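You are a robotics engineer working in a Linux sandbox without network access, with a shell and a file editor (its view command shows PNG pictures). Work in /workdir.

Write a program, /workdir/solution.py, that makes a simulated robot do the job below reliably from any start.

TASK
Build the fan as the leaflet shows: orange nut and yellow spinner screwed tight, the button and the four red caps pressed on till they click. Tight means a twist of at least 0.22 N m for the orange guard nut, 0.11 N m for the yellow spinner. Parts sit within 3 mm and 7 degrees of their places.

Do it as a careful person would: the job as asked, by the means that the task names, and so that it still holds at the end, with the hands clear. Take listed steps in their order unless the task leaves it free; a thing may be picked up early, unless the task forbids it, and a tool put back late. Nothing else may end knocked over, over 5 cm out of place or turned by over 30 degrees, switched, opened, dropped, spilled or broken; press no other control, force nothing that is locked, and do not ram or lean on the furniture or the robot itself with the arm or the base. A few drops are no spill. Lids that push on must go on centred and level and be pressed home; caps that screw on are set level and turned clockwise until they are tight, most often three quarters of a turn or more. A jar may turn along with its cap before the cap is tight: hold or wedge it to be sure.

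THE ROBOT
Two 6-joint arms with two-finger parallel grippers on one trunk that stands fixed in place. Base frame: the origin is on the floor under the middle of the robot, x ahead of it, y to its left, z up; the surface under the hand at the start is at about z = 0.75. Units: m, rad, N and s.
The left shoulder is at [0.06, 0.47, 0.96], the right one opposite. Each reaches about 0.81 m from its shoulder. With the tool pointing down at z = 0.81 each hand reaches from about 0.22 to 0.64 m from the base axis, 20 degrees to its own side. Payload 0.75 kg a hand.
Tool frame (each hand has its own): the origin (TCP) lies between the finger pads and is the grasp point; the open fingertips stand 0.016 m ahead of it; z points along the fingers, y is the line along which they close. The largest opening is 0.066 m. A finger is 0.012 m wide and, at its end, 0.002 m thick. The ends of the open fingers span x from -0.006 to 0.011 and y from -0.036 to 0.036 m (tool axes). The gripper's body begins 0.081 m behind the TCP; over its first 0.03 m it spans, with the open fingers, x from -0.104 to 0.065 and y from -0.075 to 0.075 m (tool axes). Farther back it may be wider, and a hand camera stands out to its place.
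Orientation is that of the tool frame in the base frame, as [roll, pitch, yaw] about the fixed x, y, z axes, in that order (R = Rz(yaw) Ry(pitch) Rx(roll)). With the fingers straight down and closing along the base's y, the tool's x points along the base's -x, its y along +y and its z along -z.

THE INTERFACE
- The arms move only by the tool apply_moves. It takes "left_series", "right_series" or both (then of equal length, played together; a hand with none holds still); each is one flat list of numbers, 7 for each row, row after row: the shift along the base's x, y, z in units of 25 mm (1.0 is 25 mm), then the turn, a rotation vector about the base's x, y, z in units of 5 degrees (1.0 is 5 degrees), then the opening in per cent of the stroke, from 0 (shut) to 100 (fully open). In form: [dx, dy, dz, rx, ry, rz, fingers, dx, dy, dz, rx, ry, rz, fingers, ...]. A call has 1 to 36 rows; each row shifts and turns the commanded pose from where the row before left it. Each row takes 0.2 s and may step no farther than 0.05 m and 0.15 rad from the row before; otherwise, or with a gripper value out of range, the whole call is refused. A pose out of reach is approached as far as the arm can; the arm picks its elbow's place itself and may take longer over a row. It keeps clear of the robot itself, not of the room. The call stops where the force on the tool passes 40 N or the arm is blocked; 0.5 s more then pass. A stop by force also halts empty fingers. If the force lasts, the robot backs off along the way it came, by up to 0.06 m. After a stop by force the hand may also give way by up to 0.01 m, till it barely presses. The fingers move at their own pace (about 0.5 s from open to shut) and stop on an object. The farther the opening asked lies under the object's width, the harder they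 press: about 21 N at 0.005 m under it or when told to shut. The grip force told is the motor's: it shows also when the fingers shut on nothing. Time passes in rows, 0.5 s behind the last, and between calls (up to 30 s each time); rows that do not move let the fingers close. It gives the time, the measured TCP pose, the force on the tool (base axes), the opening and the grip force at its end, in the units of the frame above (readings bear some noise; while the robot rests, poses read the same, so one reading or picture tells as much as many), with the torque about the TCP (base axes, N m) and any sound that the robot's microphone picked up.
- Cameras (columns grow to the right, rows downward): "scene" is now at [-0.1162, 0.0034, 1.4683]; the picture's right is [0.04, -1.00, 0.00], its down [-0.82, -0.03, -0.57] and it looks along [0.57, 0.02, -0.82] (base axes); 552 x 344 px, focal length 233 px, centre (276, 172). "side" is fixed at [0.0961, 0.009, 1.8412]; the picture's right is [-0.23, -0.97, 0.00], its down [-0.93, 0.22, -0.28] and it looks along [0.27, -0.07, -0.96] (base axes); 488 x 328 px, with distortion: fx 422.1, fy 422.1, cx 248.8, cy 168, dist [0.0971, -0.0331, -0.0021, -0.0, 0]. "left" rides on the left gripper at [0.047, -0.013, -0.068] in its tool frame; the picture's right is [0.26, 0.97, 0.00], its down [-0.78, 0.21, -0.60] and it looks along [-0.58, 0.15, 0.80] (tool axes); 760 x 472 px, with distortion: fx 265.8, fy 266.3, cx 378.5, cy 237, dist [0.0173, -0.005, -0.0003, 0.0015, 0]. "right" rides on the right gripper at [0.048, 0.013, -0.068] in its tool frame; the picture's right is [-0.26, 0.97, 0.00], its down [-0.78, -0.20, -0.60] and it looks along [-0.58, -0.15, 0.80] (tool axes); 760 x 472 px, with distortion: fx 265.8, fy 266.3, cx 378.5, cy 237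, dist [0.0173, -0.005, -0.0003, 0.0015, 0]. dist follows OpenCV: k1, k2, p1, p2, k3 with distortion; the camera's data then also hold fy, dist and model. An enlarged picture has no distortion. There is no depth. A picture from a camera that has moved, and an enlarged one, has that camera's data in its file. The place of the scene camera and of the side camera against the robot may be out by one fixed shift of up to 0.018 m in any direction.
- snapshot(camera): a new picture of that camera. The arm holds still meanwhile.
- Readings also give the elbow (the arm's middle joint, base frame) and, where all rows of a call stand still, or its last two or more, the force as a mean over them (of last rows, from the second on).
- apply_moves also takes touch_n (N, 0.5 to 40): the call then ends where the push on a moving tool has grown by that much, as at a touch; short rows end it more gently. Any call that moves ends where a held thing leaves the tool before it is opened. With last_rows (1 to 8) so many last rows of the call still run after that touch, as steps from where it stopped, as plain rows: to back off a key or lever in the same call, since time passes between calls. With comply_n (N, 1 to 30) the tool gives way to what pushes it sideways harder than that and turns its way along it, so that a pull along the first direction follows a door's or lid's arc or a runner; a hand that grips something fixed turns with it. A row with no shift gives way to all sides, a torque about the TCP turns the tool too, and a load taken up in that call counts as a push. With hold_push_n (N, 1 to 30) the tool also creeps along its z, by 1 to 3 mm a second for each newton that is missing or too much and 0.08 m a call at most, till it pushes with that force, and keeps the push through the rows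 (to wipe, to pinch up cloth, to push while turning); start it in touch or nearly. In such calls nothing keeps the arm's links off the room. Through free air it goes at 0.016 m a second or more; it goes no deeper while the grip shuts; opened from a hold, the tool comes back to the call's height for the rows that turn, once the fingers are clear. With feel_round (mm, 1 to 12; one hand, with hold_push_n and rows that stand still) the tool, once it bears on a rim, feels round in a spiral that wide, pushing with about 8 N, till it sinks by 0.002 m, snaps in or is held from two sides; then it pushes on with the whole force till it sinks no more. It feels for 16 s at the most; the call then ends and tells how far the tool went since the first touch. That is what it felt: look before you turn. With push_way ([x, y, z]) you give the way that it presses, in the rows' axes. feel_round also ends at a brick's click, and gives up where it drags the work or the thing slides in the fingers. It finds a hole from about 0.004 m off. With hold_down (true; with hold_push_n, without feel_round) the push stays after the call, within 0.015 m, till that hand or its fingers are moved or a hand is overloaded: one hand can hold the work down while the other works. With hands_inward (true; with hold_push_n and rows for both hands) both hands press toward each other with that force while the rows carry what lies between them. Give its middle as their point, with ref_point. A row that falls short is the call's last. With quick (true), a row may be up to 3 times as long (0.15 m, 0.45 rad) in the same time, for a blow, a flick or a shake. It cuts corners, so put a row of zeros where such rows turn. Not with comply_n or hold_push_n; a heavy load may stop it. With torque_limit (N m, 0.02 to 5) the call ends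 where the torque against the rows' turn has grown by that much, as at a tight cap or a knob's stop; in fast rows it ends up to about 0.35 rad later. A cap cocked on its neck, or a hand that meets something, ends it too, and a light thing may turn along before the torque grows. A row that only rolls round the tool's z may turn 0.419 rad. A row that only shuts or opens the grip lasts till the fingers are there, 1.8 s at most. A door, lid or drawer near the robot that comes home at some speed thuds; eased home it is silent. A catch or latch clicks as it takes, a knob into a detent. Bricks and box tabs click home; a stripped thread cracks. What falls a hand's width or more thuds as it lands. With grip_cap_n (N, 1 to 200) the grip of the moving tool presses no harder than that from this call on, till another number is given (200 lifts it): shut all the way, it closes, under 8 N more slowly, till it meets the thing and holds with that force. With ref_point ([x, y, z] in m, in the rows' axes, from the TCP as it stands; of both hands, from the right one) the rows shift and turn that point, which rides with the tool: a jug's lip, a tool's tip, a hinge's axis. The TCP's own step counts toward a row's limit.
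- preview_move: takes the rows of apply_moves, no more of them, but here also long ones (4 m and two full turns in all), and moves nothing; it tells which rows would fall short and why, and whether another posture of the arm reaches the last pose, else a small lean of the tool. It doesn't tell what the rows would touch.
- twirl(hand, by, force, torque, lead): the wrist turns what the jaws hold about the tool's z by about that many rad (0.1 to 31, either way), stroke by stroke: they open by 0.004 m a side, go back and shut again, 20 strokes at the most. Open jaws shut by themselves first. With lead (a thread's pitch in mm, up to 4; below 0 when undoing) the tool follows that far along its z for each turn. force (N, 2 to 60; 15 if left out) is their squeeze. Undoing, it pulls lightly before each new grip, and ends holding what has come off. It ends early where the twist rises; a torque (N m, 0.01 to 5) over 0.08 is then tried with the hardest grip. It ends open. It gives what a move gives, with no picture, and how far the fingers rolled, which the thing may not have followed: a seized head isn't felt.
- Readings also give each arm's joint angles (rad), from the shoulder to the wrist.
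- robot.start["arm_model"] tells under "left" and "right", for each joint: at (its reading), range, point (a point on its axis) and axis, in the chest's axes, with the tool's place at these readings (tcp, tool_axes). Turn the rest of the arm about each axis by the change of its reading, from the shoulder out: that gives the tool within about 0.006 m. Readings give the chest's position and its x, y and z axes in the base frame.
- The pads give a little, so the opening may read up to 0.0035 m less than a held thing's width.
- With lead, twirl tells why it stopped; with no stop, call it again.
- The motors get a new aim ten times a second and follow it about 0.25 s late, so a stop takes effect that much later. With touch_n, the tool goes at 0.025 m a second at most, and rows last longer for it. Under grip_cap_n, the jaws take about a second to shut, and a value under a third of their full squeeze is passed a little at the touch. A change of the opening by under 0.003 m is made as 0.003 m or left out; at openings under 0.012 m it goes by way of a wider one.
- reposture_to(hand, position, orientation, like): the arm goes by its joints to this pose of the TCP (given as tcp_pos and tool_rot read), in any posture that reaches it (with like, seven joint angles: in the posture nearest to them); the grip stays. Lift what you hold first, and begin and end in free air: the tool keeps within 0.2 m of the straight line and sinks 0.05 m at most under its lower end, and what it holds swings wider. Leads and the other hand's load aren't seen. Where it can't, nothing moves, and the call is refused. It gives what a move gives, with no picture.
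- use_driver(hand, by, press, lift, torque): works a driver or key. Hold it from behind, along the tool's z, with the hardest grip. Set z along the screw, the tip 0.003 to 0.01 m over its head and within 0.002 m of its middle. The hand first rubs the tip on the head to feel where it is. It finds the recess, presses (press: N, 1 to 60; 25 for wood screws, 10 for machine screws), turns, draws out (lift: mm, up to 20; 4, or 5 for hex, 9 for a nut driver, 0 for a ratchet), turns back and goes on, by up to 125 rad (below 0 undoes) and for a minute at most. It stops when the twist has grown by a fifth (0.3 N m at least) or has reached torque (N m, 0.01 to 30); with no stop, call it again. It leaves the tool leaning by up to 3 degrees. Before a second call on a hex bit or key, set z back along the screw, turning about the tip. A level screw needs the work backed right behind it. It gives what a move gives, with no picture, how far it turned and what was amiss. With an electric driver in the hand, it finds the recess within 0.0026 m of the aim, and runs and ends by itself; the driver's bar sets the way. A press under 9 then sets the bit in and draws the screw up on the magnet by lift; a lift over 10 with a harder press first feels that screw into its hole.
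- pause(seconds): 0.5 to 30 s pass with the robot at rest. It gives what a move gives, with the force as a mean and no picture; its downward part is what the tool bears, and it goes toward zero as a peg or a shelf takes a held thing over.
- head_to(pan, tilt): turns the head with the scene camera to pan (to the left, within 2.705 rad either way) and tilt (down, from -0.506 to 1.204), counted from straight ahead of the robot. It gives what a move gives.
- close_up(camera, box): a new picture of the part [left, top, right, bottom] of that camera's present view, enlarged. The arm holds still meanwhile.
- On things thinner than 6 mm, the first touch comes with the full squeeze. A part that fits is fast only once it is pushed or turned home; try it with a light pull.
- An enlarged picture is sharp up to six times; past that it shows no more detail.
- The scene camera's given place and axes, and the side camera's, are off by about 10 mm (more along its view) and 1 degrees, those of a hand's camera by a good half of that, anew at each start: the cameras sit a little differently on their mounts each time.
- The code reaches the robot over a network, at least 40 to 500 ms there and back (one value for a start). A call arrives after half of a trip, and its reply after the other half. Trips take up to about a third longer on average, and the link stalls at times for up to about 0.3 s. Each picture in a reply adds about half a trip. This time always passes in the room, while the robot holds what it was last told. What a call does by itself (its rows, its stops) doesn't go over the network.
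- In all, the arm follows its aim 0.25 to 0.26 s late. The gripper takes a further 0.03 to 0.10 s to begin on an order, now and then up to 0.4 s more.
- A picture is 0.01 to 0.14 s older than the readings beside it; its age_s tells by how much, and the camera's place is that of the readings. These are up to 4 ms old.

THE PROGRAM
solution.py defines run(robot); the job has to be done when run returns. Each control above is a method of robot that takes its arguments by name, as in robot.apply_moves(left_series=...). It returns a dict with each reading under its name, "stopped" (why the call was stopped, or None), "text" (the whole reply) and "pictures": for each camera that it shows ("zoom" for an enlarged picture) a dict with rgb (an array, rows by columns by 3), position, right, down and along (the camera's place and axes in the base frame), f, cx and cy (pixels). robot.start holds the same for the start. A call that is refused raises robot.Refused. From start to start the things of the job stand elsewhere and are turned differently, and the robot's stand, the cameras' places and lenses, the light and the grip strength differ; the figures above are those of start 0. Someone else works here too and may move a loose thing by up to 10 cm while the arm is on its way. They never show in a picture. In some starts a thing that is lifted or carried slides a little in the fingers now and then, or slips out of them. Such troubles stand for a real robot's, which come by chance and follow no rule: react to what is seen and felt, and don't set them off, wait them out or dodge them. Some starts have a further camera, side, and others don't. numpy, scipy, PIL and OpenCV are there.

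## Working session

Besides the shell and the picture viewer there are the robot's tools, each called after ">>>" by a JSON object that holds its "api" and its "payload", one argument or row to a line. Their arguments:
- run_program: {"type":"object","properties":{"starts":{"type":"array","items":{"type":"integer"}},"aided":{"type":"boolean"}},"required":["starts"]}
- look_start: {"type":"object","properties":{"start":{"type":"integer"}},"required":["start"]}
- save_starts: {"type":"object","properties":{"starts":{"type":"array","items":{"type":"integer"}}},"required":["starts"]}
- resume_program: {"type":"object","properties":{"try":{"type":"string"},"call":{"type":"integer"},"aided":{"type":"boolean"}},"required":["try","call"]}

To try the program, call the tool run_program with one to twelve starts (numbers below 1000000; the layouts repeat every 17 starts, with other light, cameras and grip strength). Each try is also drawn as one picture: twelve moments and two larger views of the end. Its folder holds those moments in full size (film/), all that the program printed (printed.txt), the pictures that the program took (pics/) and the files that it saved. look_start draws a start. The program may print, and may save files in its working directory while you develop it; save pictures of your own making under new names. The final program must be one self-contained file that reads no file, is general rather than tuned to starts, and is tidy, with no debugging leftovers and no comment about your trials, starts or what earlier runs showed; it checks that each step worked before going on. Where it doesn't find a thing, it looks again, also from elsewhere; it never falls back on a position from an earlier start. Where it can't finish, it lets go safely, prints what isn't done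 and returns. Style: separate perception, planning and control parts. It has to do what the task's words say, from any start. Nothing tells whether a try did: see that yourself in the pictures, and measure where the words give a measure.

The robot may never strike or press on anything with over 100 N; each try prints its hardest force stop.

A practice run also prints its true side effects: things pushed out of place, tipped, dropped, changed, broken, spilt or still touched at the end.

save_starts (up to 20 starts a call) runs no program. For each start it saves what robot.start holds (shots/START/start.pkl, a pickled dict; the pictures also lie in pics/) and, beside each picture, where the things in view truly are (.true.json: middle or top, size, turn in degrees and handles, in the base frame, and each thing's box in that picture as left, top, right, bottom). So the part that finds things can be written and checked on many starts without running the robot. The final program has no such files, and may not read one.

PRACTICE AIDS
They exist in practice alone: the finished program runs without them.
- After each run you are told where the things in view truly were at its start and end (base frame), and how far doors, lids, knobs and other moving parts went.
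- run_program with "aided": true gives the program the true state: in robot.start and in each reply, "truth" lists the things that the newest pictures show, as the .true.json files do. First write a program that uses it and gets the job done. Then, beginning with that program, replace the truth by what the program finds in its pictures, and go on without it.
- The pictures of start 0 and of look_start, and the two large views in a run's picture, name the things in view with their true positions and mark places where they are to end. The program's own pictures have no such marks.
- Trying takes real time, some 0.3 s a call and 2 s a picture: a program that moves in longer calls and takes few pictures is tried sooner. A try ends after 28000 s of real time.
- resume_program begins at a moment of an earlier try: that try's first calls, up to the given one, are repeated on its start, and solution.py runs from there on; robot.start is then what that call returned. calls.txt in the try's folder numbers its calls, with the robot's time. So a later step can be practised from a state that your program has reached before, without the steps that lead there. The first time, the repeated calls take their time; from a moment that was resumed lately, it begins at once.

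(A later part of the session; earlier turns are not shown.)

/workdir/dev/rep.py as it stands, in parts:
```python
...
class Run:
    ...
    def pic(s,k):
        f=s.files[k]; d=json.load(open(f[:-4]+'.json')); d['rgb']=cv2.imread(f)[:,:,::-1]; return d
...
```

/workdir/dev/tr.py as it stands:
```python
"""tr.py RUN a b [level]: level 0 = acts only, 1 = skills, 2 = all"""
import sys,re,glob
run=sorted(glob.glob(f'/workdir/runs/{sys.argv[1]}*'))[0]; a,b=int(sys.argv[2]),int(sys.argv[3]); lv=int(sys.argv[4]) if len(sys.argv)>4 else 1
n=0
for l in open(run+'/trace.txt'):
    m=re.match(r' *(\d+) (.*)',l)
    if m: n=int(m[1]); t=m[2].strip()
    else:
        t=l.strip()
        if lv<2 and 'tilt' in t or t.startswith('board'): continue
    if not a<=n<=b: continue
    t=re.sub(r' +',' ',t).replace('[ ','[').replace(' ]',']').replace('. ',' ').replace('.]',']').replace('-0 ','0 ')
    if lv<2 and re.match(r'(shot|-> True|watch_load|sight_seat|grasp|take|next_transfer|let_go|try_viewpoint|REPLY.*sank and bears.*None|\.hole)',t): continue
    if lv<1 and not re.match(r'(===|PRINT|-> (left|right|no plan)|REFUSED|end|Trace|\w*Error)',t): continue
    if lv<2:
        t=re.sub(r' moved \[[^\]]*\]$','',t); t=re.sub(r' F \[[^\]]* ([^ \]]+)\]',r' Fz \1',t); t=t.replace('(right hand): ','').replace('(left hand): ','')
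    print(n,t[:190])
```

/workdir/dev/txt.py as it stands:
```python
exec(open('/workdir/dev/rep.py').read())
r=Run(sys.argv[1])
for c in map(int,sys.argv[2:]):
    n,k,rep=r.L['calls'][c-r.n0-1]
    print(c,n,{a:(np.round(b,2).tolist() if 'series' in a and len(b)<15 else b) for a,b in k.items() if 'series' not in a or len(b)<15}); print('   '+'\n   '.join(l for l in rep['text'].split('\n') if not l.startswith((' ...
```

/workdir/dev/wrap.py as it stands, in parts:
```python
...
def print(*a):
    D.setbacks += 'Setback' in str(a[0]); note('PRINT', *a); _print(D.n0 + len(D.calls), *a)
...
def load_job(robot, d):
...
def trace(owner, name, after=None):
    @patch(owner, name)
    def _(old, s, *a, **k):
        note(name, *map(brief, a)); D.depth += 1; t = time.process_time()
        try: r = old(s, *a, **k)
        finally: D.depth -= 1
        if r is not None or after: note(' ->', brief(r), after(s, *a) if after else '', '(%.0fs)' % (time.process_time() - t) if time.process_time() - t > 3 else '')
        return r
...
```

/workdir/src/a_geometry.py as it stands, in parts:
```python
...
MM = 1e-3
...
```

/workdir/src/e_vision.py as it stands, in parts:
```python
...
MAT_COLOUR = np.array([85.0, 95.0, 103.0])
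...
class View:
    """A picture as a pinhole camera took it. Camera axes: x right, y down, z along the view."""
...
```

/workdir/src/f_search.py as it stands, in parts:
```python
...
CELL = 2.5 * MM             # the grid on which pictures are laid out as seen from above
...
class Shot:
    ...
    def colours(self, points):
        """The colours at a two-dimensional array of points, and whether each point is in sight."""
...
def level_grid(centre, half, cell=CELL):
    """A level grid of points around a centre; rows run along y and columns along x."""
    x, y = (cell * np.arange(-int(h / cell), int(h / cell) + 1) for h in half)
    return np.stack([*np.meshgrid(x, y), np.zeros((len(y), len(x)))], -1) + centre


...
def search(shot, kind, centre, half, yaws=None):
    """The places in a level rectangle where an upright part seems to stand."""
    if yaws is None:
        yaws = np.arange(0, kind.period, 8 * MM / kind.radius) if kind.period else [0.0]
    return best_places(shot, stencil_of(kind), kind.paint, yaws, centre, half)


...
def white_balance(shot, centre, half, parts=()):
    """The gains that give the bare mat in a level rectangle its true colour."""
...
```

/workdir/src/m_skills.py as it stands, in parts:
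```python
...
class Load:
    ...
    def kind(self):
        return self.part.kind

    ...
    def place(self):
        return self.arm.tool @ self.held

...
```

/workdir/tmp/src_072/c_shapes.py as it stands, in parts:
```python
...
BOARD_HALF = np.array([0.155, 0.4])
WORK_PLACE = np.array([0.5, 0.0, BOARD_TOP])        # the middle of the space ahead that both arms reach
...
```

```bash
cd /workdir; cat runs/073_start90/printed.txt | head -20; python dev/tr.py 073_start90 195 242 1 | cut -c1-220 | grep -v "^... .s" | head -90
```

```text
226 Setback: the fan is not where it was.
233 Setback: the fan is not where it was.
240 Setback: the fan is not where it was.
247 Setback: the fan is not where it was.
254 Setback: the fan is not where it was.
261 Setback: the fan is not where it was.
268 Setback: the fan is not where it was.
275 Setback: the fan is not where it was.
halted
calls 275 cpu 120 wall 881
200 creep left -0.4 miss [0 -1 0.2] turn [-0.5 -0.2 -0.4] Fz 2.8
202 shut 45.4
206  0.82/386 nut [672.3 -115.4 798.6] tilt 4.8 yaw -1.3 err [3.8 -7.2 -2.4] tilt 0
206  0.82/384 nut [672.3 -115.4 798.6] tilt 4.8 yaw -2.3 err [3.8 -7.2 -2.4] tilt 0
206  0.81/386 nut [672.4 -115.3 798.6] tilt 4.8 yaw -1.9 err [3.9 -7.1 -2.4] tilt 0
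206  0.81/385 nut [672.2 -115.4 798.7] tilt 4.8 yaw -1.6 err [3.8 -7.2 -2.3] tilt 0
206 -> held [15.1 -0.1 21.2] [-39.2 -0.5 -41.8] o 45.4
206 set_down [650 -220 757] [-4.9 -2.8 23.1]
209  0.79/372 nut [648.4 -217 793.5] tilt 4.6 yaw -46.9 err [1.9 -7.3 -1.5] tilt 0
209  0.79/372 nut [648.5 -217.1 793.5] tilt 4.6 yaw -47.8 err [2 -7.3 -1.5] tilt 0
209  0.79/372 nut [648.6 -217.1 793.4] tilt 4.6 yaw -47.1 err [2.1 -7.3 -1.6] tilt 0
209  0.79/376 nut [648.3 -217 793.6] tilt 4.7 yaw -47.1 err [1.9 -7.2 -1.4] tilt 0
209 -> held [15.2 -0.2 21.1] [-39.1 -0.4 -41.9] o 45.4
216 creep left -3.8 miss [1.8 0.2 3.8] turn [-0.1 -0.6 0.4] Fz 3.3
217 push 2 {} moved [1.3 0.4 -0.9 -0.1 -0.2 0.1] Fz 4.3 []
223 === act 7 cpu 93 wall 722
223 -> left foot [565.5 40.5 757] tilt 0.5 yaw -178.6 err [6.6 -5.7 0.1] tilt 0 tilt 38 cost 2.7 to [463 -106 757]
223 drag left foot [565.5 40.5 757] tilt 0.5 yaw -178.6 err [6.6 -5.7 0.1] tilt 0 tilt 38 cost 2.7 to [463 -106 757]
226  0.27/47 foot [565.3 41 757.1] tilt 0.2 yaw -178.4 err [5.8 -5 0] tilt 0
226  0.08/14 foot [551.8 11.3 758.6] tilt 0.2 yaw -148.7 err [-3.1 -49.1 1.6] tilt 0
226  0.08/12 foot [523.6 -27.9 756.3] tilt 0.7 yaw -147.0 err [-31.9 -89.2 -1.1] tilt 0
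226  0.27/47 foot [565.3 41 757.1] tilt 0.2 yaw -178.4 err [5.8 -5 0] tilt 0
226 PRINT Setback: the fan is not where it was.
226 recover
226 === act 8 cpu 96 wall 737
226 survey
231  0.80/737 rear guard [607.8 355.3 757] tilt 0.1 yaw -0.6 err [7.8 -4.7 -0.6] tilt 0 yaw -90.0
231  0.97/662 propeller [476.3 211.5 757] tilt 0.1 yaw -2.5 err [6.3 -3.5 0] tilt 0
231  1.00/42 cap [396.5 -302.9 757.2] tilt 0.2 yaw 0.0 err [0.5 -3.9 0.2] tilt 0
231  1.00/41 cap [439.5 -310.3 757.3] tilt 0.3 yaw -0.0 err [0.5 -4.3 0.3] tilt 0
231  1.00/40 cap [487.1 -265.7 757.2] tilt 0.4 yaw 0.0 err [1 -4.7 0.2] tilt 0
231  1.00/41 cap [430.5 -258.9 758] tilt 0.4 yaw 0.1 err [0.5 -4 1] tilt 0
231  0.93/56 spinner [430.6 101.8 757.4] tilt 0.3 yaw 45.7 err [4.6 -3.3 -0.1] tilt 0
231  0.51/263 front guard [612.7 -399.8 755.2] tilt 2.6 yaw 29.8 err [-0.4 -6.1 0.2] tilt 3 yaw -60.0
231  0.95/138 nut [651.5 -219.7 755.5] tilt 1.3 yaw -47.4 err [3.7 -6.8 -1.5] tilt 0
231  0.89/345 foot [566.2 40.4 756.1] tilt 0.3 yaw -178.7 err [6.7 -5.6 -1] tilt 0
231 ->
231 -> left foot [566.2 40.4 756.1] tilt 0.3 yaw -178.7 err [6.7 -5.6 -1] tilt 0 tilt 38 cost 2.7 to [463 -106 757]
231 drag left foot [566.2 40.4 756.1] tilt 0.3 yaw -178.7 err [6.7 -5.6 -1] tilt 0 tilt 38 cost 2.7 to [463 -106 757]
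233  0.29/51 foot [565.4 40.8 756.9] tilt 0.2 yaw -178.3 err [5.9 -5.3 -0.2] tilt 0
233  0.07/11 foot [547.5 17.5 757.9] tilt 0.4 yaw -149.4 err [-8.1 -42.8 0.7] tilt 0
233  0.07/11 foot [528.9 -25.3 756.1] tilt 0.0 yaw -152.3 err [-27 -83.9 -0.8] tilt 0
233  0.29/51 foot [565.4 40.8 756.9] tilt 0.2 yaw -178.3 err [5.9 -5.3 -0.2] tilt 0
233 PRINT Setback: the fan is not where it was.
233 recover
233 === act 9 cpu 99 wall 758
233 survey
238  0.80/731 rear guard [607.8 355.3 757] tilt 0.1 yaw -0.6 err [7.8 -4.7 -0.6] tilt 0 yaw -90.0
238  0.97/662 propeller [476.3 211.5 757] tilt 0.1 yaw -2.5 err [6.2 -3.5 0] tilt 0
238  1.00/42 cap [396.5 -302.9 757.2] tilt 0.2 yaw 0.0 err [0.5 -3.9 0.2] tilt 0
238  1.00/41 cap [439.5 -310.3 757.3] tilt 0.3 yaw -0.0 err [0.5 -4.3 0.3] tilt 0
238  1.00/40 cap [487.1 -265.7 757.2] tilt 0.4 yaw 0.0 err [1 -4.7 0.2] tilt 0
238  1.00/41 cap [430.5 -258.9 757.9] tilt 0.4 yaw 0.1 err [0.5 -4 0.9] tilt 0
238  0.93/56 spinner [430.6 101.8 757.4] tilt 0.3 yaw 45.7 err [4.6 -3.3 -0.1] tilt 0
238  0.52/266 front guard [612.6 -399.7 755.3] tilt 2.7 yaw 29.9 err [-0.6 -6 0.3] tilt 3 yaw -60.0
238  0.95/139 nut [651.5 -219.7 755.5] tilt 1.3 yaw -47.4 err [3.7 -6.7 -1.5] tilt 0
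238  0.89/345 foot [566.2 40.4 756.1] tilt 0.3 yaw -178.8 err [6.7 -5.6 -1] tilt 0
238 ->
238 -> left foot [566.2 40.4 756.1] tilt 0.3 yaw -178.8 err [6.7 -5.6 -1] tilt 0 tilt 38 cost 2.7 to [463 -106 757]
238 drag left foot [566.2 40.4 756.1] tilt 0.3 yaw -178.8 err [6.7 -5.6 -1] tilt 0 tilt 38 cost 2.7 to [463 -106 757]
240  0.28/50 foot [565.7 41.2 756.9] tilt 0.4 yaw -178.2 err [6 -5 -0.3] tilt 0
240  0.08/13 foot [549 13.2 758.2] tilt 0.2 yaw -151.2 err [-6.6 -46.1 1.2] tilt 0
240  0.05/7 foot [528.4 -22.9 756.1] tilt 0.3 yaw -152.4 err [-28 -81.6 -1.1] tilt 0
240  0.28/50 foot [565.7 41.2 756.9] tilt 0.4 yaw -178.2 err [6 -5 -0.3] tilt 0
240 PRINT Setback: the fan is not where it was.
240 recover
240 === act 10 cpu 103 wall 780
240 survey
```

```bash
cd /workdir; python dev/view.py 073_start90:226; cat dev/view.py; cat src/e_vision.py
```

```text
"""view.py RUN:call[:view[:a|b]] ... ; a = state after"""
exec(open('/workdir/dev/rep.py').read()); ims=[]
for a in sys.argv[1:]:
    a=a.split(':'); r=Run(a[0]); j,shot=r.shot(int(a[1])); w=j if a[-1]=='b' else r.after(int(a[1])); parts=list(w.world.parts)
    if j.load: parts=[p for p in parts if length((p.place-j.load.part.place)[:3,3])>.01]+[j.load.part]
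    ims.append(overlay(shot,parts,int(a[2]) if len(a)>2 else -1))
montage(ims,2 if len(ims)>1 else 1)
# ======================================================================================
# Perception: pictures, paints and the fitting of shapes to edges
# ======================================================================================

MAT_COLOUR = np.array([85.0, 95.0, 103.0])
RIBBED = (ORANGE, YELLOW)       # the paints of the parts that have fine ribs, which their shapes leave out


class View:
    """A picture as a pinhole camera took it. Camera axes: x right, y down, z along the view."""

    def __init__(self, picture, gains=1.0):
        self.f, self.centre = picture["f"], np.array([picture["cx"], picture["cy"]]) - 0.5
        rgb = picture["rgb"]
        if "dist" in picture:
            lens = np.array([[self.f, 0, self.centre[0]], [0, picture["fy"], self.centre[1]], [0, 0, 1]])
            pinhole = lens.copy()
            pinhole[1, 1] = self.f
            maps = cv2.initUndistortRectifyMap(lens, np.asarray(picture["dist"], float), None, pinhole,
                                               rgb.shape[1::-1], cv2.CV_32F)
            rgb = cv2.remap(rgb, *maps, cv2.INTER_CUBIC, borderMode=cv2.BORDER_REPLICATE)
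        self.rgb = (rgb * gains).astype(np.float32)
        self.size = np.array(rgb.shape[1::-1])
        axes = np.stack([picture["right"], picture["down"], picture["along"]], 1)
        self.told = pose(picture["position"], Rotation.from_matrix(axes).as_matrix())

    def project(self, points):
        return points[..., :2] / np.maximum(points[..., 2:], 1e-4) * self.f + self.centre

    def rays(self, pixels):
        flat = (np.asarray(pixels, float) - self.centre) / self.f
        return np.concatenate([flat, np.ones_like(flat[..., :1])], -1)

    def inside(self, pixels, margin=0):
        return ((pixels >= margin) & (pixels <= self.size - 1 - margin)).all(-1)

    def box_around(self, points):
        """The box, shaped like the picture, that holds these points; no smaller than is worth enlarging."""
        pixels = self.project(points)
        low, high = pixels.min(0), pixels.max(0)
        half = np.clip(((high - low) / self.size).max(), 1 / 6, 0.99) * self.size / 2
        middle = np.clip((low + high) / 2, half, self.size - half)
        return [int(x) for x in (*(middle - half), *(middle + half))]

    def colours(self, pixels):
        """The colours at a two-dimensional array of pixels."""
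        return cv2.remap(self.rgb, pixels.astype(np.float32), None, cv2.INTER_LINEAR,
                         borderMode=cv2.BORDER_REPLICATE)


def likeness(rgb, paint):
    """How much white-balanced colours look like a paint, from 0 to 1."""
    logs = np.log(rgb + 10)
    u, v = logs[..., 0] - logs[..., 1], logs[..., 2] - logs[..., 1]
    if paint == GREEN:
        score = np.minimum((-u - 0.08) / 0.35, (0.04 - v) / 0.2)
    elif paint == BLUE:
        score = np.minimum((-u - 0.18) / 0.3, (v + 0.08) / 0.12)
    elif paint == RED:
        score = np.minimum((u - 0.28) / 0.4, (v + 0.6) / 0.25)
    elif paint == ORANGE:
        score = np.minimum((u - 0.3) / 0.17, (-v - 0.35) / 0.3)
    elif paint == YELLOW:
        score = np.minimum((-v - 0.45) / 0.35, (0.48 - u) / 0.12)
    elif paint == WOOD:
        score = np.minimum((u - 0.08) / 0.12, (-v - 0.15) / 0.15)
    elif paint == CREAM:
        light = rgb.mean(-1)
        score = np.maximum((light - 110) / 60, np.minimum((u - v + 0.1) / 0.18, (light - 40) / 30))
        score = np.minimum(score, (0.36 - np.hypot(u - 0.03, v + 0.05)) / 0.12)
    else:
        score = np.minimum((92 - rgb.max(-1)) / 45, (0.45 - np.hypot(u, v)) / 0.2)
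    return np.clip(score, 0, 1)


def first_hits(rays, bodies):
    """The depth and paint of what each ray meets first among (mesh, pose in the camera) bodies."""
    depth, paint = np.full(len(rays), np.inf), np.full(len(rays), BACKDROP)
    rays32 = rays.astype(np.float32)
    for mesh, place in bodies:
        eye = inverse(place)[:3, 3]
        facing = np.flatnonzero(np.sum((eye - mesh.centres) * mesh.normals, 1) > 0)
        quads = apply(place, mesh.points)[mesh.faces[facing]]
        walls = unit(np.cross(quads, np.roll(quads, -1, 1))).astype(np.float32)
        within = rays32 @ walls[:, 0].T <= 1e-6
        for k in (1, 2, 3):
            within &= rays32 @ walls[:, k].T <= 1e-6
        r, q = np.nonzero(within)
        normals = mesh.normals[facing[q]] @ place[:3, :3].T
        reach = np.sum(normals * quads[q, 0], 1) / np.minimum(np.sum(normals * rays[r], 1), -1e-9)
        reach[reach <= 0] = np.inf
        np.minimum.at(depth, r, reach)
        nearest = np.isfinite(reach) & (reach == depth[r])
        paint[r[nearest]] = mesh.paints[facing[q[nearest]]]
    return depth, paint


@dataclass
class Outline:
    """Points on the visible paint borders of a shape in one view."""
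    view: View
    edges: np.ndarray       # the mesh edge of each point, running with the shape on its left
    along: np.ndarray       # where on that edge, from 0 to 1
    inner: np.ndarray       # the paint on the shape's side
    outer: np.ndarray       # the paint beyond

    def locate(self, mesh, place):
        """The points in the camera frame, their pixels and the outward normals in the picture."""
        start, end = (apply(place, mesh.points[self.edges[:, k]]) for k in (0, 1))
        points = start + self.along[:, None] * (end - start)
        pixels = self.view.project(points)
        way = unit(self.view.project(points + 1e-4 * unit(end - start)) - pixels)
        return points, pixels, np.stack([-way[:, 1], way[:, 0]], 1)

    def only(self, keep):
        return Outline(self.view, self.edges[keep], self.along[keep], self.inner[keep], self.outer[keep])


def outline_of(view, mesh, place, others=(), most=500, gap=2.0):
    """Samples the borders of a shape that should show in a view, given the other bodies there."""
    eye = inverse(place)[:3, 3]
    facing = np.sum((eye - mesh.centres) * mesh.normals, 1) > 0
    edges = np.vstack([mesh.edges, mesh.edges[:, [1, 0, 3, 2]]])
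    left, right = mesh.paints[edges[:, 2]], mesh.paints[edges[:, 3]]
    edges = edges[facing[edges[:, 2]] & (left != HIDDEN) & (~facing[edges[:, 3]] | (left < right))]
    ends = apply(place, mesh.points)[edges[:, :2]]
    pixels = view.project(ends)
    near = (ends[..., 2].min(1) > 0.01) & (pixels.max(1) > 0).all(1) & (pixels.min(1) < view.size).all(1)
    edges, spans = edges[near], np.linalg.norm(pixels[near, 1] - pixels[near, 0], axis=1)
    total = np.r_[0, np.cumsum(spans)]
    marks = np.arange(0.5, total[-1], max(2.0, total[-1] / most))
    which = np.searchsorted(total, marks, side="right") - 1
    inner = mesh.paints[edges[which, 2]]
    outline = Outline(view, edges[which], (marks - total[which]) / spans[which], inner, inner)
    points, pixels, normals = outline.locate(mesh, place)
    probes = np.vstack([pixels - 0.3 * normals, pixels + gap * normals])
    depth, paint = (a.reshape(2, -1) for a in first_hits(view.rays(probes), [(mesh, place), *others]))
    outline.outer = paint[1]
    clear = (depth[1] > points[:, 2] - 2 * MM) & (paint[0] == inner)
    clear &= ~(np.isin(inner, (STEEL, CREAM)) & np.isin(paint[1], (STEEL, CREAM)))
    clear &= ~((inner == STEEL) & (paint[1] == BACKDROP))
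    return outline.only(clear & (paint[1] != inner) & (paint[1] < FINGER) & view.inside(pixels, 3))


def find_edges(outline, pixels, normals, reach):
    """Searches across an outline; gives each edge's offset in pixels and how clear it is."""
    steps = np.arange(-reach - 5, reach + 6)
    line = pixels[:, None] + steps[None, :, None] * normals[:, None]
    side = (normals[:, ::-1] * [1, -1])[:, None]
    rgb = sum(outline.view.colours(line + k * side) for k in (-1.2, 0, 1.2)) / 3
    belongs = np.zeros(rgb.shape[:2])
    for inner, outer in set(zip(outline.inner, outline.outer)):
        rows = (outline.inner == inner) & (outline.outer == outer)
        if inner in (DARK, FINGER) and outer in (BACKDROP, CREAM):
            belongs[rows] = -np.log(rgb[rows].max(-1) + 10) / 0.5
        elif inner in (CREAM, STEEL) and outer != BACKDROP:
            belongs[rows] = 1 - likeness(rgb[rows], outer)
        else:
            belongs[rows] = likeness(rgb[rows], inner)
    mean = (belongs[:, :-1] + belongs[:, 1:]) / 2
    fall = np.minimum(mean[:, 2:-7] - mean[:, 7:-2], 1) * outline.view.inside(line[:, 5:-5], 3)
    change = np.linalg.norm(rgb[:, 2:] - rgb[:, :-2], axis=2)
    near = steps[5:-5] / (reach + 1)
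    best = np.argmax(fall * (1 - 0.5 * near ** 2) * np.sqrt(change[:, 4:-4]), 1)
    rows = np.arange(len(best))[:, None]
    window = best[:, None] + 5 + np.arange(-3, 4)
    contrast = rgb[rows[:, 0], window[:, -1]] - rgb[rows[:, 0], window[:, 0]]
    slope = np.einsum("nkc,nc->nk", rgb[rows, window + 1] - rgb[rows, window - 1], unit(contrast))
    slope = np.maximum(slope - 0.3 * slope.max(1, keepdims=True), 0) + 1e-6
    offset = np.sum(slope * steps[window], 1) / slope.sum(1)
    return offset, np.clip((fall[rows[:, 0], best] - 0.2) / 0.4, 0, 1)


@dataclass
class Fit:
    """A shape's pose, and how well the pictures bear it out."""
    place: np.ndarray
    cover: np.ndarray       # the covariance of a step that nudges the pose
    share: float            # the share of the expected outline that was found in place
    count: int              # the number of outline points found in place

    def moved(self, frame):
        """The same fit in another frame, given the pose of its present frame in that one."""
        turn = np.kron(np.eye(2), frame[:3, :3])
        return Fit(frame @ self.place, turn @ self.cover @ turn.T, self.share, self.count)


def spread(shift, turn, axes=np.eye(3)):
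    """A pose covariance from the standard deviations along and about axes, one for each or one for all."""
    roots = np.kron(np.eye(2), axes) * np.r_[np.ones(3) * shift, np.ones(3) * turn]
    return roots @ roots.T


def edge_terms(outline, mesh, place, targets):
    """How far an outline lies from its edges, the slope of that, and its noise, all in pixels."""
    points, pixels, normals = outline.locate(mesh, place)
    scale = outline.view.f / points[:, 2]
    way = np.c_[normals, -np.sum(normals * points[:, :2], 1) / points[:, 2]] * scale[:, None]
    slope = np.c_[way, np.cross(points - place[:3, 3], way)]
    roughness = np.where(np.isin(outline.inner, RIBBED), 0.2 * MM, 0.07 * MM)
    return np.sum((targets - pixels) * normals, 1), slope, np.hypot(0.35, roughness * scale)


def fit_shape(views, mesh, guess, cover, others=(), reach=4 * MM, start=None):
    """Fits a shape to the edges in views taken from one place; the guess and its covariance are the prior.

    A seventh unknown lets all edges lie a little outside or inside the outline, so that size says little of range.
    """
    prior, place = np.eye(7), guess if start is None else start
    prior[:6, :6] = np.linalg.inv(cover)
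    normal, swell, share, count = prior, 0.0, 0.0, 0
    reaches = [reach, reach] + [reach / 2 ** k for k in range(1, 6) if reach / 2 ** k > 0.6 * MM] + [0.6 * MM] * 2
    for reach in reaches:
        found = []
        for view in views:
            outline = outline_of(view, mesh, place, others)
            if len(outline.edges) > 5:
                points, pixels, normals = outline.locate(mesh, place)
                span = int(np.clip(reach * view.f / np.median(points[:, 2]), 2, 70))
                offset, clear = find_edges(outline, pixels, normals, span)
                found.append((outline, pixels + offset[:, None] * normals, clear, np.full(len(clear), span)))
        if not found:
            return Fit(place, cover, 0.0, 0)
        clear, spans = (np.concatenate([f[k] for f in found]) for k in (2, 3))
        for narrowing in (1.0, 0.6, 0.35, 0.2, 0.2):
            terms = [edge_terms(outline, mesh, place, targets) for outline, targets, _, _ in found]
            miss, slope, noise = (np.concatenate(t) for t in zip(*terms))
            miss, slope = miss - swell * noise, np.c_[slope, noise]
            width = np.maximum(1.5 * noise, spans * narrowing * 0.5)
            weight = clear / (1 + (miss / width) ** 2) ** 2 / noise ** 2 * min(1, 120 / len(miss))
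            normal = slope.T @ (slope * weight[:, None]) + prior
            step = np.linalg.solve(normal, slope.T @ (weight * miss) + prior @ np.r_[difference(guess, place), -swell])
            place, swell = nudged(place, step[:6]), swell + step[6]
        good = (clear > 0.3) & (np.abs(miss) < 3 * noise)
        share, count = float(good.mean()), int(good.sum())
    return Fit(place, np.linalg.inv(normal)[:6, :6], share, count)
```

View /workdir/tmp/m.png

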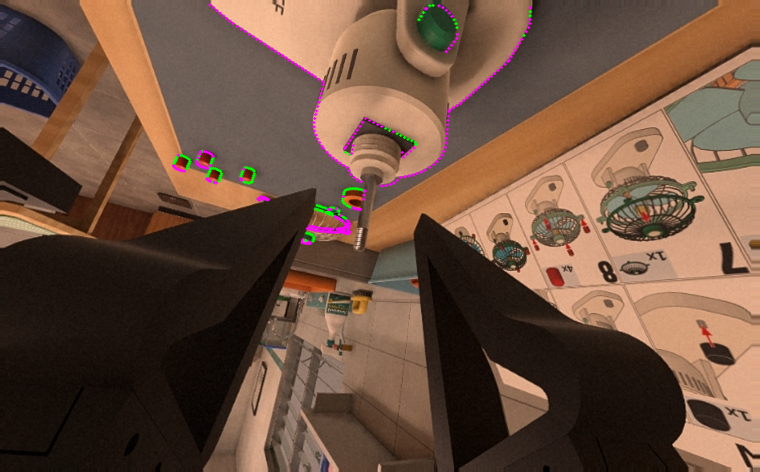

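```bash
cd /workdir; cat dev/rep.py; cat src/f_search.py; cat > tmp/wb.py <<'EOF'
exec(open('/workdir/dev/rep.py').read())
import sys,re
r=Run(sys.argv[1])
calls=[int(l.split()[0]) for l in open(f'/workdir/runs/{sys.argv[1]}/trace.txt') if re.search(r' shot +\d+ +left',l)]
for c in calls[:45]:
    try:
        j,shot=r.shot(c)
        g=white_balance(shot,j.world.board[:3,3],BOARD_HALF-0.04,j.world.parts)
        print(c,np.round(j.arms['left'].lens.gains,2),np.round(g,2),np.round(shot.views[0].rgb.mean((0,1))))
    except Exception as e: print(c,repr(e))
EOF
python tmp/wb.py 073_start90
```

```text
"""Replays shots of a run offline."""
exec(open('/workdir/dev/off.py').read())
_w=open('/workdir/dev/wrap.py').read()
exec(_w[_w.index('KINDS ='):_w.index('RESUME =')]); exec(_w[_w.index('def load_world'):_w.index('def dump_lens')]); exec(_w[_w.index('def load_job'):_w.index('def patch')])
class Rb: start={}
class Run:
    def __init__(s,name):
        s.dir=sorted(glob.glob(f'/workdir/runs/{name}*'))[0]; s.L=pickle.load(open(s.dir+'/log.pkl','rb'))
        s.files=[f for f in sorted(glob.glob(s.dir+'/pics/*.png'),key=lambda f:(int(os.path.basename(f).split('_')[0]),f)) if not os.path.basename(f).startswith('000_')]
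        s.n0=s.L.get('n0',0)
        if s.n0: s.files=s.files[len(s.files)-sum(len(r['pictures']) if 'pictures' in r else 0 for n,k,r in s.L['calls']):] if 0 else [f for f in s.files if os.path.basename(f).split('_')[0]!=os.path.basename(s.files[0]).split('_')[0]]
    def index(s,call): return min(range(len(s.L['shots'])),key=lambda i:abs(s.L['shots'][i]['state']['call']-call))
    def pic(s,k):
        f=s.files[k]; d=json.load(open(f[:-4]+'.json')); d['rgb']=cv2.imread(f)[:,:,::-1]; return d
    def shot(s,call):
        d=s.L['shots'][s.index(call)]; j=load_job(Rb,d['state']); lens=j.scene if d['camera']=='scene' else j.arms[d['camera']].lens
        return j,lens.shot([View(s.pic(d['first']+k),lens.gains) for k in range(d['count'])],d['opening'])
    def after(s,call):
        c=s.L['shots'][s.index(call)]['state']['call']
        return load_job(Rb,min([d for d in s.L['states']+[x['state'] for x in s.L['shots']] if d['call']>=c and d is not s.L['shots'][s.index(call)]['state']],key=lambda d:d['call']))
    def truth(s,call):
        for n,k,r in s.L['calls'][:call-s.n0][::-1]:
            if n=='snapshot' and r.get('truth'): return r['truth']
def overlay(shot,parts,v=-1,scale=1,others=()):
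    view=shot.views[v]; items=[]
    for p in parts:
        pl=inverse(shot.camera)@p.place; o=outline_of(view,p.kind.mesh,pl,shot.bodies([q for q in [*parts,*others] if q is not p]))
        if len(o.edges)<3: continue
        pts,px,n=o.locate(p.kind.mesh,pl); span=int(np.clip(.6*MM*view.f/np.median(pts[:,2]),2,70)); off,clear=find_edges(o,px,n,span)
        good=(clear>.3)&(np.abs(off)<3*np.hypot(.35,.07*MM*view.f/pts[:,2])); items+=[(px[good],(0,255,0)),(px[~good],(255,0,255))]
    return draw(view,items,scale)

# ======================================================================================
# Perception: searching pictures for parts
# ======================================================================================

CELL = 2.5 * MM             # the grid on which pictures are laid out as seen from above
ALL_ROUND = np.arange(720) * 0.5 * DEG


@dataclass
class Shot:
    """Views taken from one place, the finer ones last."""
    views: list
    camera: np.ndarray      # the camera's pose in the base frame
    tool: np.ndarray        # the pose of the hand that carries the camera
    fingers: list           # that hand's (mesh, pose in the camera) bodies

    def colours(self, points):
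        """The colours at a two-dimensional array of points, and whether each point is in sight."""
        points = apply(inverse(self.camera), points)
        rgb, seen = np.zeros(points.shape, np.float32), np.zeros(points.shape[:2], bool)
        for view in self.views:
            pixels = view.project(points)
            inside = view.inside(pixels) & (points[..., 2] > 0)
            rgb[inside], seen = view.colours(pixels)[inside], seen | inside
        if self.fingers:
            rays = np.ones((*points[::3, ::3].shape[:2], 3))
            rays[..., :2] = points[::3, ::3, :2] / np.maximum(points[::3, ::3, 2:], 1e-4)
            hidden = np.isfinite(first_hits(rays.reshape(-1, 3), self.fingers)[0]).reshape(rays.shape[:2])
            seen &= np.kron(hidden, np.ones((3, 3)))[:seen.shape[0], :seen.shape[1]] == 0
        return rgb, seen

    def bodies(self, parts):
        """What may hide a thing: the fingers and these parts."""
        return self.fingers + [(part.kind.mesh, inverse(self.camera) @ part.place) for part in parts]


def level_grid(centre, half, cell=CELL):
    """A level grid of points around a centre; rows run along y and columns along x."""
    x, y = (cell * np.arange(-int(h / cell), int(h / cell) + 1) for h in half)
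    return np.stack([*np.meshgrid(x, y), np.zeros((len(y), len(x)))], -1) + centre


def balanced(wanted, unwanted, strictness=1):
    return (wanted / wanted.sum() - strictness * unwanted / unwanted.sum()).astype(np.float32)


@functools.cache
def stencil_of(kind):
    """A part from above as (height, weights) layers: positive on its paint and negative around it."""
    mesh, middle = kind.mesh, int(kind.radius / CELL) + 6
    top = np.full((2 * middle + 1,) * 2, -1.0, np.float32)
    fine = cv2.resize(top, None, fx=5, fy=5)
    for face in np.argsort(mesh.centres[:, 2]):
        if mesh.normals[face, 2] > 0.3:
            corners = (mesh.points[mesh.faces[face], :2] / CELL + middle) * 5 + 2
            height = mesh.centres[face, 2] if mesh.paints[face] == kind.paint else -1.0
            cv2.fillPoly(fine, [np.round(corners).astype(np.int32)], height)
    top = fine[2::5, 2::5]
    near, far = (cv2.dilate(top, cv2.getStructuringElement(cv2.MORPH_ELLIPSE, (size, size))) for size in (5, 11))
    weights = balanced(top >= 0, (near < 0) & (far >= 0), 2 if kind.paint == DARK else 1)
    heights = np.where(top >= 0, top, far)
    layers = np.where(weights != 0, np.floor(heights / (30 * MM)), -1)
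    return [(float(np.median(heights[layers == k])), weights * (layers == k)) for k in np.unique(layers) if k >= 0]


def best_places(shot, stencil, paint, yaws, centre, half, cell=CELL):
    """Where a stencil matches a shot best, as (score, pose) pairs with the best first."""
    border = len(stencil[0][1]) // 2
    grid = level_grid(centre, np.add(half, (border + 0.5) * cell), cell)
    maps = []
    for height, _ in stencil:
        rgb, seen = shot.colours(grid + height * UP)
        if paint == DARK and seen.any():
            rgb *= max(1.0, MAT_COLOUR.max() / (np.median(rgb[seen].max(-1)) + 1))
        maps.append((likeness(rgb, paint) * seen).astype(np.float32))
    scores = []
    for yaw in yaws:
        turn = cv2.getRotationMatrix2D((border, border), -yaw / DEG, 1)
        scores.append(sum(cv2.matchTemplate(picture, cv2.warpAffine(weights, turn, weights.shape), cv2.TM_CCORR)
                          for picture, (_, weights) in zip(maps, stencil)))
    best, which = np.max(scores, 0), np.argmax(scores, 0)
    rows, columns = np.nonzero((best == cv2.dilate(best, np.ones((7, 7)))) & (best > 0.1))
    found = [(float(best[r, c]), pose(grid[r + border, c + border], rot_z(yaws[which[r, c]])))
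             for r, c in zip(rows, columns)]
    return sorted(found, key=lambda pair: -pair[0])


def search(shot, kind, centre, half, yaws=None):
    """The places in a level rectangle where an upright part seems to stand."""
    if yaws is None:
        yaws = np.arange(0, kind.period, 8 * MM / kind.radius) if kind.period else [0.0]
    return best_places(shot, stencil_of(kind), kind.paint, yaws, centre, half)


def find_board(shot):
    """The board's pose: a rectangle with no bare wood in it and bare wood all round it."""
    cell, band = 5 * MM, 30 * MM
    outside = (np.abs(level_grid(np.zeros(3), [BOARD_HALF[1] + 3 * band] * 2, cell)[..., :2]) - BOARD_HALF).max(-1)
    weights = balanced((outside > 0) & (outside < band), (outside <= 0) & (outside > -band))
    found = best_places(shot, [(0.0, weights)], WOOD, np.arange(-16, 16.5) * DEG, WORK_PLACE, (0.2, 0.3), cell)
    return found[0][1] if found and found[0][0] > 0.3 else None


def white_balance(shot, centre, half, parts=()):
    """The gains that give the bare mat in a level rectangle its true colour."""
    grid = level_grid(centre, half, 2 * CELL)
    rgb, bare = shot.colours(grid)
    bare &= rgb[..., 2] > 0.8 * rgb[..., 0]     # wood is far less blue than this in any light
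    for part in parts:
        bare &= np.linalg.norm(grid[..., :2] - part.place[:2, 3], axis=-1) > part.kind.radius + 20 * MM
    return MAT_COLOUR / np.median(rgb[bare], 0) if bare.sum() > 100 else np.ones(3)


def rings_on(place, radii, heights):
    """Points all round a part's axis, a row for each radius and height in millimetres."""
    return apply(place, (np.reshape(radii, (-1, 1, 1)) * level(ALL_ROUND) + np.reshape(heights, (-1, 1, 1)) * UP) * MM)


def lug_votes(shot, place, radii, turns, others):
    """How much green a shot shows at the lugs of the guards, for each of these turns about their axis."""
    points = rings_on(place, radii, 41)
    rgb, seen = shot.colours(points)
    rays = apply(inverse(shot.camera), points).reshape(-1, 3)
    seen &= np.isinf(first_hits(rays / rays[:, 2:], shot.bodies([Part(DRUM, place), *others]))[0]).reshape(seen.shape)
    votes = (np.minimum(3 * likeness(rgb, GREEN) + likeness(rgb, RED) - 1, 1) * seen).sum(0)
    return shortfall(np.abs((ALL_ROUND - turns[:, None]) % (np.pi / 2) - PIN_ANGLES[0]), 7 * DEG) @ votes


def rear_turn(shot, place, others):
    """The turn about its axis that brings the rear guard's lugs to where a shot shows them."""
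    turns = ALL_ROUND[:180] - np.pi / 4
    return turns[np.argmax(lug_votes(shot, place, (96, 99, 102), turns, others) - 15 * np.abs(turns))]


def front_turn(shot, place, others):
    """The turn about its axis that brings the front guard to where a shot shows it; None if its wires do not show.

    The wires tell the turn finely, but only up to the step from one wire to the next. The lugs settle the rest.
    """
    radii = np.array([32, 38, 44, 50])
    rgb, seen = shot.colours(rings_on(place, radii, 43.5 - radii / 8))
    light, gap = np.log(rgb.min(-1) + 10), len(ALL_ROUND) // WIRES // 2
    seen &= np.roll(seen, gap + 3, 1) & np.roll(seen, -gap - 3, 1)
    darker = np.clip((np.roll(light, gap, 1) + np.roll(light, -gap, 1)) / 2 - light, -0.3, 0.3)
    wave = np.mean(darker * seen * np.exp(1j * WIRES * ALL_ROUND))
    if abs(wave) < 0.03:
        return None
    turns = (np.angle(wave) + 2 * np.pi * np.arange(-WIRES // 8, WIRES // 8)) / WIRES
    rear = [part for part in others if part.kind is REAR]
    votes = lug_votes(shot, place @ pose(-38 * MM * UP), (94, 95, 103, 104), turns, rear)
    return turns[np.argmax(np.maximum(votes, votes / 4) - 100 * np.abs(turns))]


def measure_with(shot, kind, guess, others, cover, reach):
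    """Fits a part near a guess that has this covariance. All is in the base frame."""
    near = [part for part in others if length((part.place - guess)[:3, 3]) < part.kind.radius + kind.radius + 0.12]
    prior = Fit(guess, cover, 0.0, 0).moved(inverse(shot.camera))
    fit = fit_shape(shot.views, kind.mesh, prior.place, prior.cover, shot.bodies(near), reach).moved(shot.camera)
    if kind is FRONT:       # its outline says little about its turn
        unturned = pose(fit.place[:3, 3], rot_between(guess[:3, 2], fit.place[:3, 2]) @ guess[:3, :3])
        turn = front_turn(shot, unturned, near)
        fit.place = fit.place if turn is None else unturned @ turns_about_z(turn)
    return fit


def measure(shot, kind, guess, others, shift, turn, reach=4 * MM):
    """Fits a part near a guess that is good to a shift and a turn."""
    return measure_with(shot, kind, guess, others, spread(shift, turn), reach)
13 [1. 1. 1.] [1. 1. 1.] [105.  81.  61.]
14 [1. 1. 1.] [1. 1. 1.] [117.  90.  68.]
16 [1. 1. 1.] [1. 1. 1.] [105.  79.  60.]
18 [1. 1. 1.] [1. 1. 1.] [109.  83.  65.]
20 [1. 1. 1.] [1. 1. 1.] [110.  83.  62.]
22 [1. 1. 1.] [1. 1. 1.] [109.  83.  62.]
24 [1. 1. 1.] [1. 1. 1.] [113.  87.  66.]
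26 [1. 1. 1.] [1. 1. 1.] [101.  78.  59.]
29 [1. 1. 1.] [1. 1. 1.] [119.  83.  56.]
31 [1. 1. 1.] [1. 1. 1.] [105.  73.  50.]
34 [1. 1. 1.] [1. 1. 1.] [102.  70.  47.]
66 [1. 1. 1.] [1. 1. 1.] [113.  82.  62.]
226 [1. 1. 1.] [1. 1. 1.] [108.  80.  62.]
233 [1. 1. 1.] [0.7  0.91 1.06] [120.  90.  70.]
240 [1. 1. 1.] [0.72 0.93 1.09] [117.  88.  68.]
247 [1. 1. 1.] [0.74 0.96 1.12] [115.  86.  66.]
254 [1. 1. 1.] [0.7  0.91 1.06] [121.  90.  70.]
261 [1. 1. 1.] [0.68 0.87 1.02] [125.  94.  73.]
268 [1. 1. 1.] [0.72 0.93 1.09] [118.  88.  68.]
275 [1. 1. 1.] [1. 1. 1.] [115.  86.  67.]
```

```bash
cd /workdir; cat > tmp/wb2.py <<'EOF'
exec(open('/workdir/dev/rep.py').read())
import sys,re
def wb_new(shot, centre, half, parts=()):
    grid = level_grid(centre, half, 2 * CELL)
    rgb, bare = shot.colours(grid)
    for part in parts:
        bare &= np.linalg.norm(grid[..., :2] - part.place[:2, 3], axis=-1) > part.kind.radius + 20 * MM
    if bare.sum() < 100:
        return np.ones(3)
    blueness = rgb[bare, 2] / (rgb[bare, 0] + 1)
    return MAT_COLOUR / np.median(rgb[bare][blueness > 0.66 * np.percentile(blueness, 70)], 0)
for d in sorted(glob.glob('/workdir/runs/07[23]_*')+glob.glob('/workdir/runs/06[3589]_*')):
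    try:
        r=Run(os.path.basename(d)); out=[]
        last=load_job(Rb,r.L['states'][-1])
        for cam in ('scene','left','right'):
            s=next(x for x in r.L['shots'] if x['camera']==cam)
            j=load_job(Rb,s['state']); lens=j.scene if cam=='scene' else j.arms[cam].lens
            shot=lens.shot([View(r.pic(s['first']),1.0)],s['opening'])
            g=wb_new(shot,WORK_PLACE,(0.08,0.25)) if cam=='scene' else wb_new(shot,j.world.board[:3,3],BOARD_HALF-0.04,j.world.parts)
            old=(last.scene if cam=='scene' else last.arms[cam].lens).gains*np.ones(3)
            out.append(f"{cam[0]} {np.round(g,2)} b/r {1.21*g[0]/g[2]:.2f} diff {np.abs(g/old-1).max():.2f}")
        print(os.path.basename(d),' | '.join(out))
    except Exception as e: print(d,repr(e))
EOF
python tmp/wb2.py 2>&1 | awk '{print}' > tmp/wb2.txt; wc -l tmp/wb2.txt; grep -E "diff 0\.(0[3-9]|[1-9])|b/r 0\.[0-8]|Error" tmp/wb2.txt | cut -c1-200
```

```text
72 tmp/wb2.txt
063_start27 s [0.88 0.89 0.97] b/r 1.10 diff 0.01 | l [1.03 1.06 1.17] b/r 1.06 diff 0.07 | r [0.96 0.92 0.98] b/r 1.19 diff 0.01
063_start28 s [1.01 1.03 1.07] b/r 1.14 diff 0.02 | l [1.01 1.02 1.06] b/r 1.15 diff 0.25 | r [0.94 0.97 1.02] b/r 1.12 diff 0.01
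/workdir/runs/063_start30 IndexError('list index out of range')
063_start32 s [1.09 1.13 1.21] b/r 1.09 diff 0.05 | l [1.13 1.22 1.36] b/r 1.00 diff 0.03 | r [1.05 1.05 1.1 ] b/r 1.16 diff 0.00
063_start35 s [0.99 0.99 1.03] b/r 1.17 diff 0.04 | l [0.99 1.01 1.06] b/r 1.13 diff 0.00 | r [0.95 0.94 0.97] b/r 1.19 diff 0.00
065_start39 s [0.94 0.98 1.08] b/r 1.06 diff 0.03 | l [0.94 1.1  1.26] b/r 0.91 diff 0.00 | r [0.82 0.89 1.01] b/r 0.98 diff 0.00
065_start40 s [0.8  0.81 0.88] b/r 1.10 diff 0.05 | l [0.97 0.95 0.95] b/r 1.23 diff 0.00 | r [0.88 0.88 0.9 ] b/r 1.18 diff 0.00
068_start47 s [0.8  0.88 1.01] b/r 0.95 diff 0.04 | l [1.06 1.1  1.22] b/r 1.05 diff 0.07 | r [1.09 1.08 1.17] b/r 1.12 diff 0.00
068_start48 s [0.88 0.93 1.06] b/r 1.01 diff 0.03 | l [1.01 1.05 1.18] b/r 1.04 diff 0.01 | r [1.04 1.1  1.23] b/r 1.02 diff 0.00
068_start50 s [1.02 1.08 1.14] b/r 1.07 diff 0.03 | l [0.92 0.96 1.02] b/r 1.09 diff 0.00 | r [0.82 0.9  0.96] b/r 1.04 diff 0.00
068_start52 s [0.9  0.97 1.06] b/r 1.03 diff 0.02 | l [1.09 1.2  1.31] b/r 1.01 diff 0.26 | r [0.91 1.01 1.07] b/r 1.04 diff 0.00
068_start53 s [1.01 1.04 1.06] b/r 1.16 diff 0.01 | l [1.35 1.43 1.5 ] b/r 1.09 diff 0.09 | r [1.32 1.36 1.4 ] b/r 1.14 diff 0.00
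068_start57 s [1.02 1.05 1.16] b/r 1.07 diff 0.05 | l [1.07 1.09 1.15] b/r 1.13 diff 0.00 | r [0.94 0.96 0.98] b/r 1.15 diff 0.00
069_start61 s [1.05 1.02 1.03] b/r 1.23 diff 0.03 | l [1.15 1.09 1.08] b/r 1.29 diff 0.00 | r [0.92 0.9  0.88] b/r 1.25 diff 0.00
069_start63 s [0.83 0.82 0.87] b/r 1.16 diff 0.02 | l [0.77 0.81 0.86] b/r 1.08 diff 0.08 | r [0.88 0.94 1.01] b/r 1.06 diff 0.00
069_start64 s [0.98 1.   1.06] b/r 1.12 diff 0.03 | l [0.83 0.87 0.95] b/r 1.06 diff 0.00 | r [1.1  1.16 1.24] b/r 1.08 diff 0.00
069_start65 s [0.92 0.98 1.12] b/r 0.99 diff 0.03 | l [0.97 1.   1.12] b/r 1.05 diff 0.01 | r [1.12 1.2  1.36] b/r 1.00 diff 0.00
069_start67 s [1.17 1.23 1.38] b/r 1.03 diff 0.05 | l [0.94 0.98 1.05] b/r 1.09 diff 0.00 | r [1.04 1.08 1.16] b/r 1.09 diff 0.00
069_start68 s [1.08 1.1  1.18] b/r 1.12 diff 0.04 | l [1.1  1.14 1.21] b/r 1.10 diff 0.00 | r [0.92 0.95 1.01] b/r 1.11 diff 0.00
072_start71 s [1.12 1.09 1.17] b/r 1.16 diff 0.03 | l [1.04 1.11 1.19] b/r 1.06 diff 0.00 | r [1.25 1.23 1.28] b/r 1.18 diff 0.00
072_start72 s [1.02 1.   1.05] b/r 1.18 diff 0.03 | l [1.22 1.21 1.25] b/r 1.18 diff 0.00 | r [0.95 0.96 0.99] b/r 1.17 diff 0.00
072_start81 s [0.92 1.03 1.12] b/r 0.99 diff 0.03 | l [1.34 1.49 1.62] b/r 1.00 diff 0.14 | r [1.14 1.22 1.27] b/r 1.08 diff 0.00
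072_start82 s [0.93 0.94 1.  ] b/r 1.13 diff 0.03 | l [1.2  1.17 1.26] b/r 1.15 diff 0.00 | r [0.95 1.   1.09] b/r 1.05 diff 0.00
073_start85 s [0.82 0.79 0.81] b/r 1.22 diff 0.03 | l [0.8  0.83 0.87] b/r 1.12 diff 0.00 | r [0.87 0.86 0.9 ] b/r 1.17 diff 0.00
073_start87 s [0.96 0.99 1.04] b/r 1.12 diff 0.00 | l [1.32 1.34 1.41] b/r 1.13 diff 0.11 | r [1.15 1.15 1.17] b/r 1.19 diff 0.00
073_start88 s [0.94 0.93 0.98] b/r 1.15 diff 0.02 | l [1.01 1.07 1.13] b/r 1.08 diff 0.04 | r [0.85 0.85 0.87] b/r 1.17 diff 0.00
073_start90 s [0.83 0.88 0.95] b/r 1.05 diff 0.04 | l [0.94 1.25 1.5 ] b/r 0.76 diff 0.50 | r [1.07 1.13 1.19] b/r 1.08 diff 0.00
```

```bash
cd /workdir; python dev/btn.py cap '07[23]_*' '069_*' '068_*' 2>/dev/null | cut -c1-200 > tmp/cap.txt; wc -l tmp/cap.txt; python - <<'EOF'
import re
rows=[]
for l in open('/workdir/tmp/cap.txt'):
    m=re.search(r"(\S+) (\d+) (\w) r (\S+) lean +(\S+) y.out (\S+) .*moved out (\S+) side (\S+) z (\S+) n (\d+) tilt \[(.*?)\] ?(\w*)",l)
    if m: rows.append((m.group(1),int(m.group(2)),float(m.group(4)),float(m.group(5)),float(m.group(6)),float(m.group(7)),int(m.group(10)),int(m.group(11).strip("'") or -1),m.group(12)))
import numpy as np
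for lo,hi in ((0,.3),(.3,.7),(.7,1.01)):
  for a,b in ((-50,8),(8,18),(18,28),(28,50)):
    s=[r for r in rows if lo<=r[4]<hi and a<=r[3]<b]
    if s: print(lo,hi,a,b,len(s),'tilt>8:',sum(r[7]>8 for r in s),'first click',sum(r[6]==1 and r[8]=='click' for r in s),'no click',sum(r[8]!='click' for r in s))
for r in rows:
    if r[7]>6 or r[8]!='click': print(r)
EOF
```

```text
177 tmp/cap.txt
0 0.3 -50 8 6 tilt>8: 0 first click 5 no click 0
0 0.3 8 18 4 tilt>8: 0 first click 4 no click 0
0 0.3 18 28 3 tilt>8: 0 first click 3 no click 0
0.3 0.7 -50 8 26 tilt>8: 0 first click 26 no click 0
0.3 0.7 8 18 23 tilt>8: 0 first click 23 no click 0
0.3 0.7 18 28 22 tilt>8: 1 first click 20 no click 1
0.3 0.7 28 50 4 tilt>8: 1 first click 3 no click 1
0.7 1.01 -50 8 58 tilt>8: 0 first click 58 no click 0
0.7 1.01 8 18 24 tilt>8: 0 first click 23 no click 1
0.7 1.01 18 28 7 tilt>8: 1 first click 6 no click 1
('072_start72', 736, 0.43, 22.0, 0.69, 0.8, 3, 6, '')
('072_start82', 625, 0.42, 28.0, 0.59, -1.5, 1, 18, '')
('073_start85', 633, 0.41, -9.0, 0.18, -0.9, 2, 7, 'click')
('069_start62', 808, 0.57, 21.0, 0.34, 2.9, 1, 9, 'click')
('068_start48', 786, 0.4, 21.0, 0.71, 1.0, 3, 11, '')
('068_start51', 820, 0.58, 16.0, 0.72, 0.0, 3, 8, '')
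```

```bash
cd /workdir; cp -r src tmp/src_073; for r in 073_start83 073_start93 072_start76 072_start73 073_start92; do echo $r; grep -n "feel_round" runs/$r/calls.txt | head -1 | cut -c1-200; done; sed -n 105,125p runs/073_start83/calls.txt | cut -c1-160; cat dev/build.py
```

```text
073_start83
073_start93
072_start76
072_start73
073_start92
105 239.2 s apply_moves
106 240.8 s apply_moves
107 241.1 s snapshot
108 241.7 s close_up
109 248.1 s apply_moves
110 253.4 s apply_moves
111 253.7 s snapshot
112 254.2 s close_up
113 260.3 s apply_moves
114 260.6 s snapshot
115 261.0 s close_up
116 261.5 s close_up
117 262.0 s close_up
118 267.2 s apply_moves
119 267.5 s snapshot
120 270.8 s apply_moves
121 271.1 s snapshot
122 276.1 s apply_moves
123 279.9 s apply_moves
124 280.3 s snapshot
125 282.9 s apply_moves
"""build.py [final] | [stop=EXPR] [resume=RUN:ACT] [extra=FILE]"""
import sys,glob,pickle,base64,zlib,re
o=dict(a.split('=',1) for a in sys.argv[1:] if '=' in a)
s='\n\n\n'.join(open(f).read().strip('\n') for f in sorted(glob.glob('/workdir/src/[a-z]_*.py')))+'\n'
if 'final' not in sys.argv:
    r=None
    if 'resume' in o:
        run,k=o['resume'].split(':'); L=pickle.load(open(glob.glob(f'/workdir/runs/{run}*')[0]+'/log.pkl','rb')); d=L['shots'][int(k[1:])]['state'] if k[0]=='s' else L['states'][int(k)]; r=base64.b64encode(zlib.compress(pickle.dumps(d))).decode(); print('resume at call',d['call'])
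    s+=open('/workdir/dev/wrap.py').read().replace('@RESUME@',repr(r)).replace('@STOP@',repr(o.get('stop')))
    if 'extra' in o: s+=open(o['extra']).read()
compile(s,'solution.py','exec'); open('/workdir/solution.py','w').write(s); print(len(s.split('\n')),'lines')
```

```bash
cd /workdir; cat > tmp/exp_push.py <<'EOF'
import numpy as np
from scipy.spatial.transform import Rotation
K = @K@
def run(robot):
    s, side = robot.start, 'right'
    R = Rotation.from_euler('xyz', s[side+'_tool_rot']).as_matrix()
    way = np.array([0,0,-1.0]) - K * R[:, 2] * [1, 1, 0]
    way /= np.linalg.norm(way)
    p0 = np.array(s[side+'_tcp_pos'])
    def show(r):
        t = [x for x in robot.snapshot(camera=side).get('truth', []) if 'button' in str(x.get('name'))]
        print(np.round((np.array(r[side+'_tcp_pos'])-p0)*1e3, 1), r.get(side+'_mean force'), r.get('heard'), r['stopped'] and r['stopped'][:60], str(t)[:260])
        return r.get('heard')
    if not show(robot.apply_moves(right_series=[0.0]*14, hold_push_n=14, push_way=way.tolist(), feel_round=4.0)):
        if not show(robot.apply_moves(right_series=[0.0]*84, hold_push_n=16, push_way=way.tolist())):
            show(robot.apply_moves(right_series=[0.0]*84, hold_push_n=20, push_way=way.tolist()))
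EOF
sed 's/@K@/1.0/' tmp/exp_push.py > solution.py
```

```text
(no output)
```

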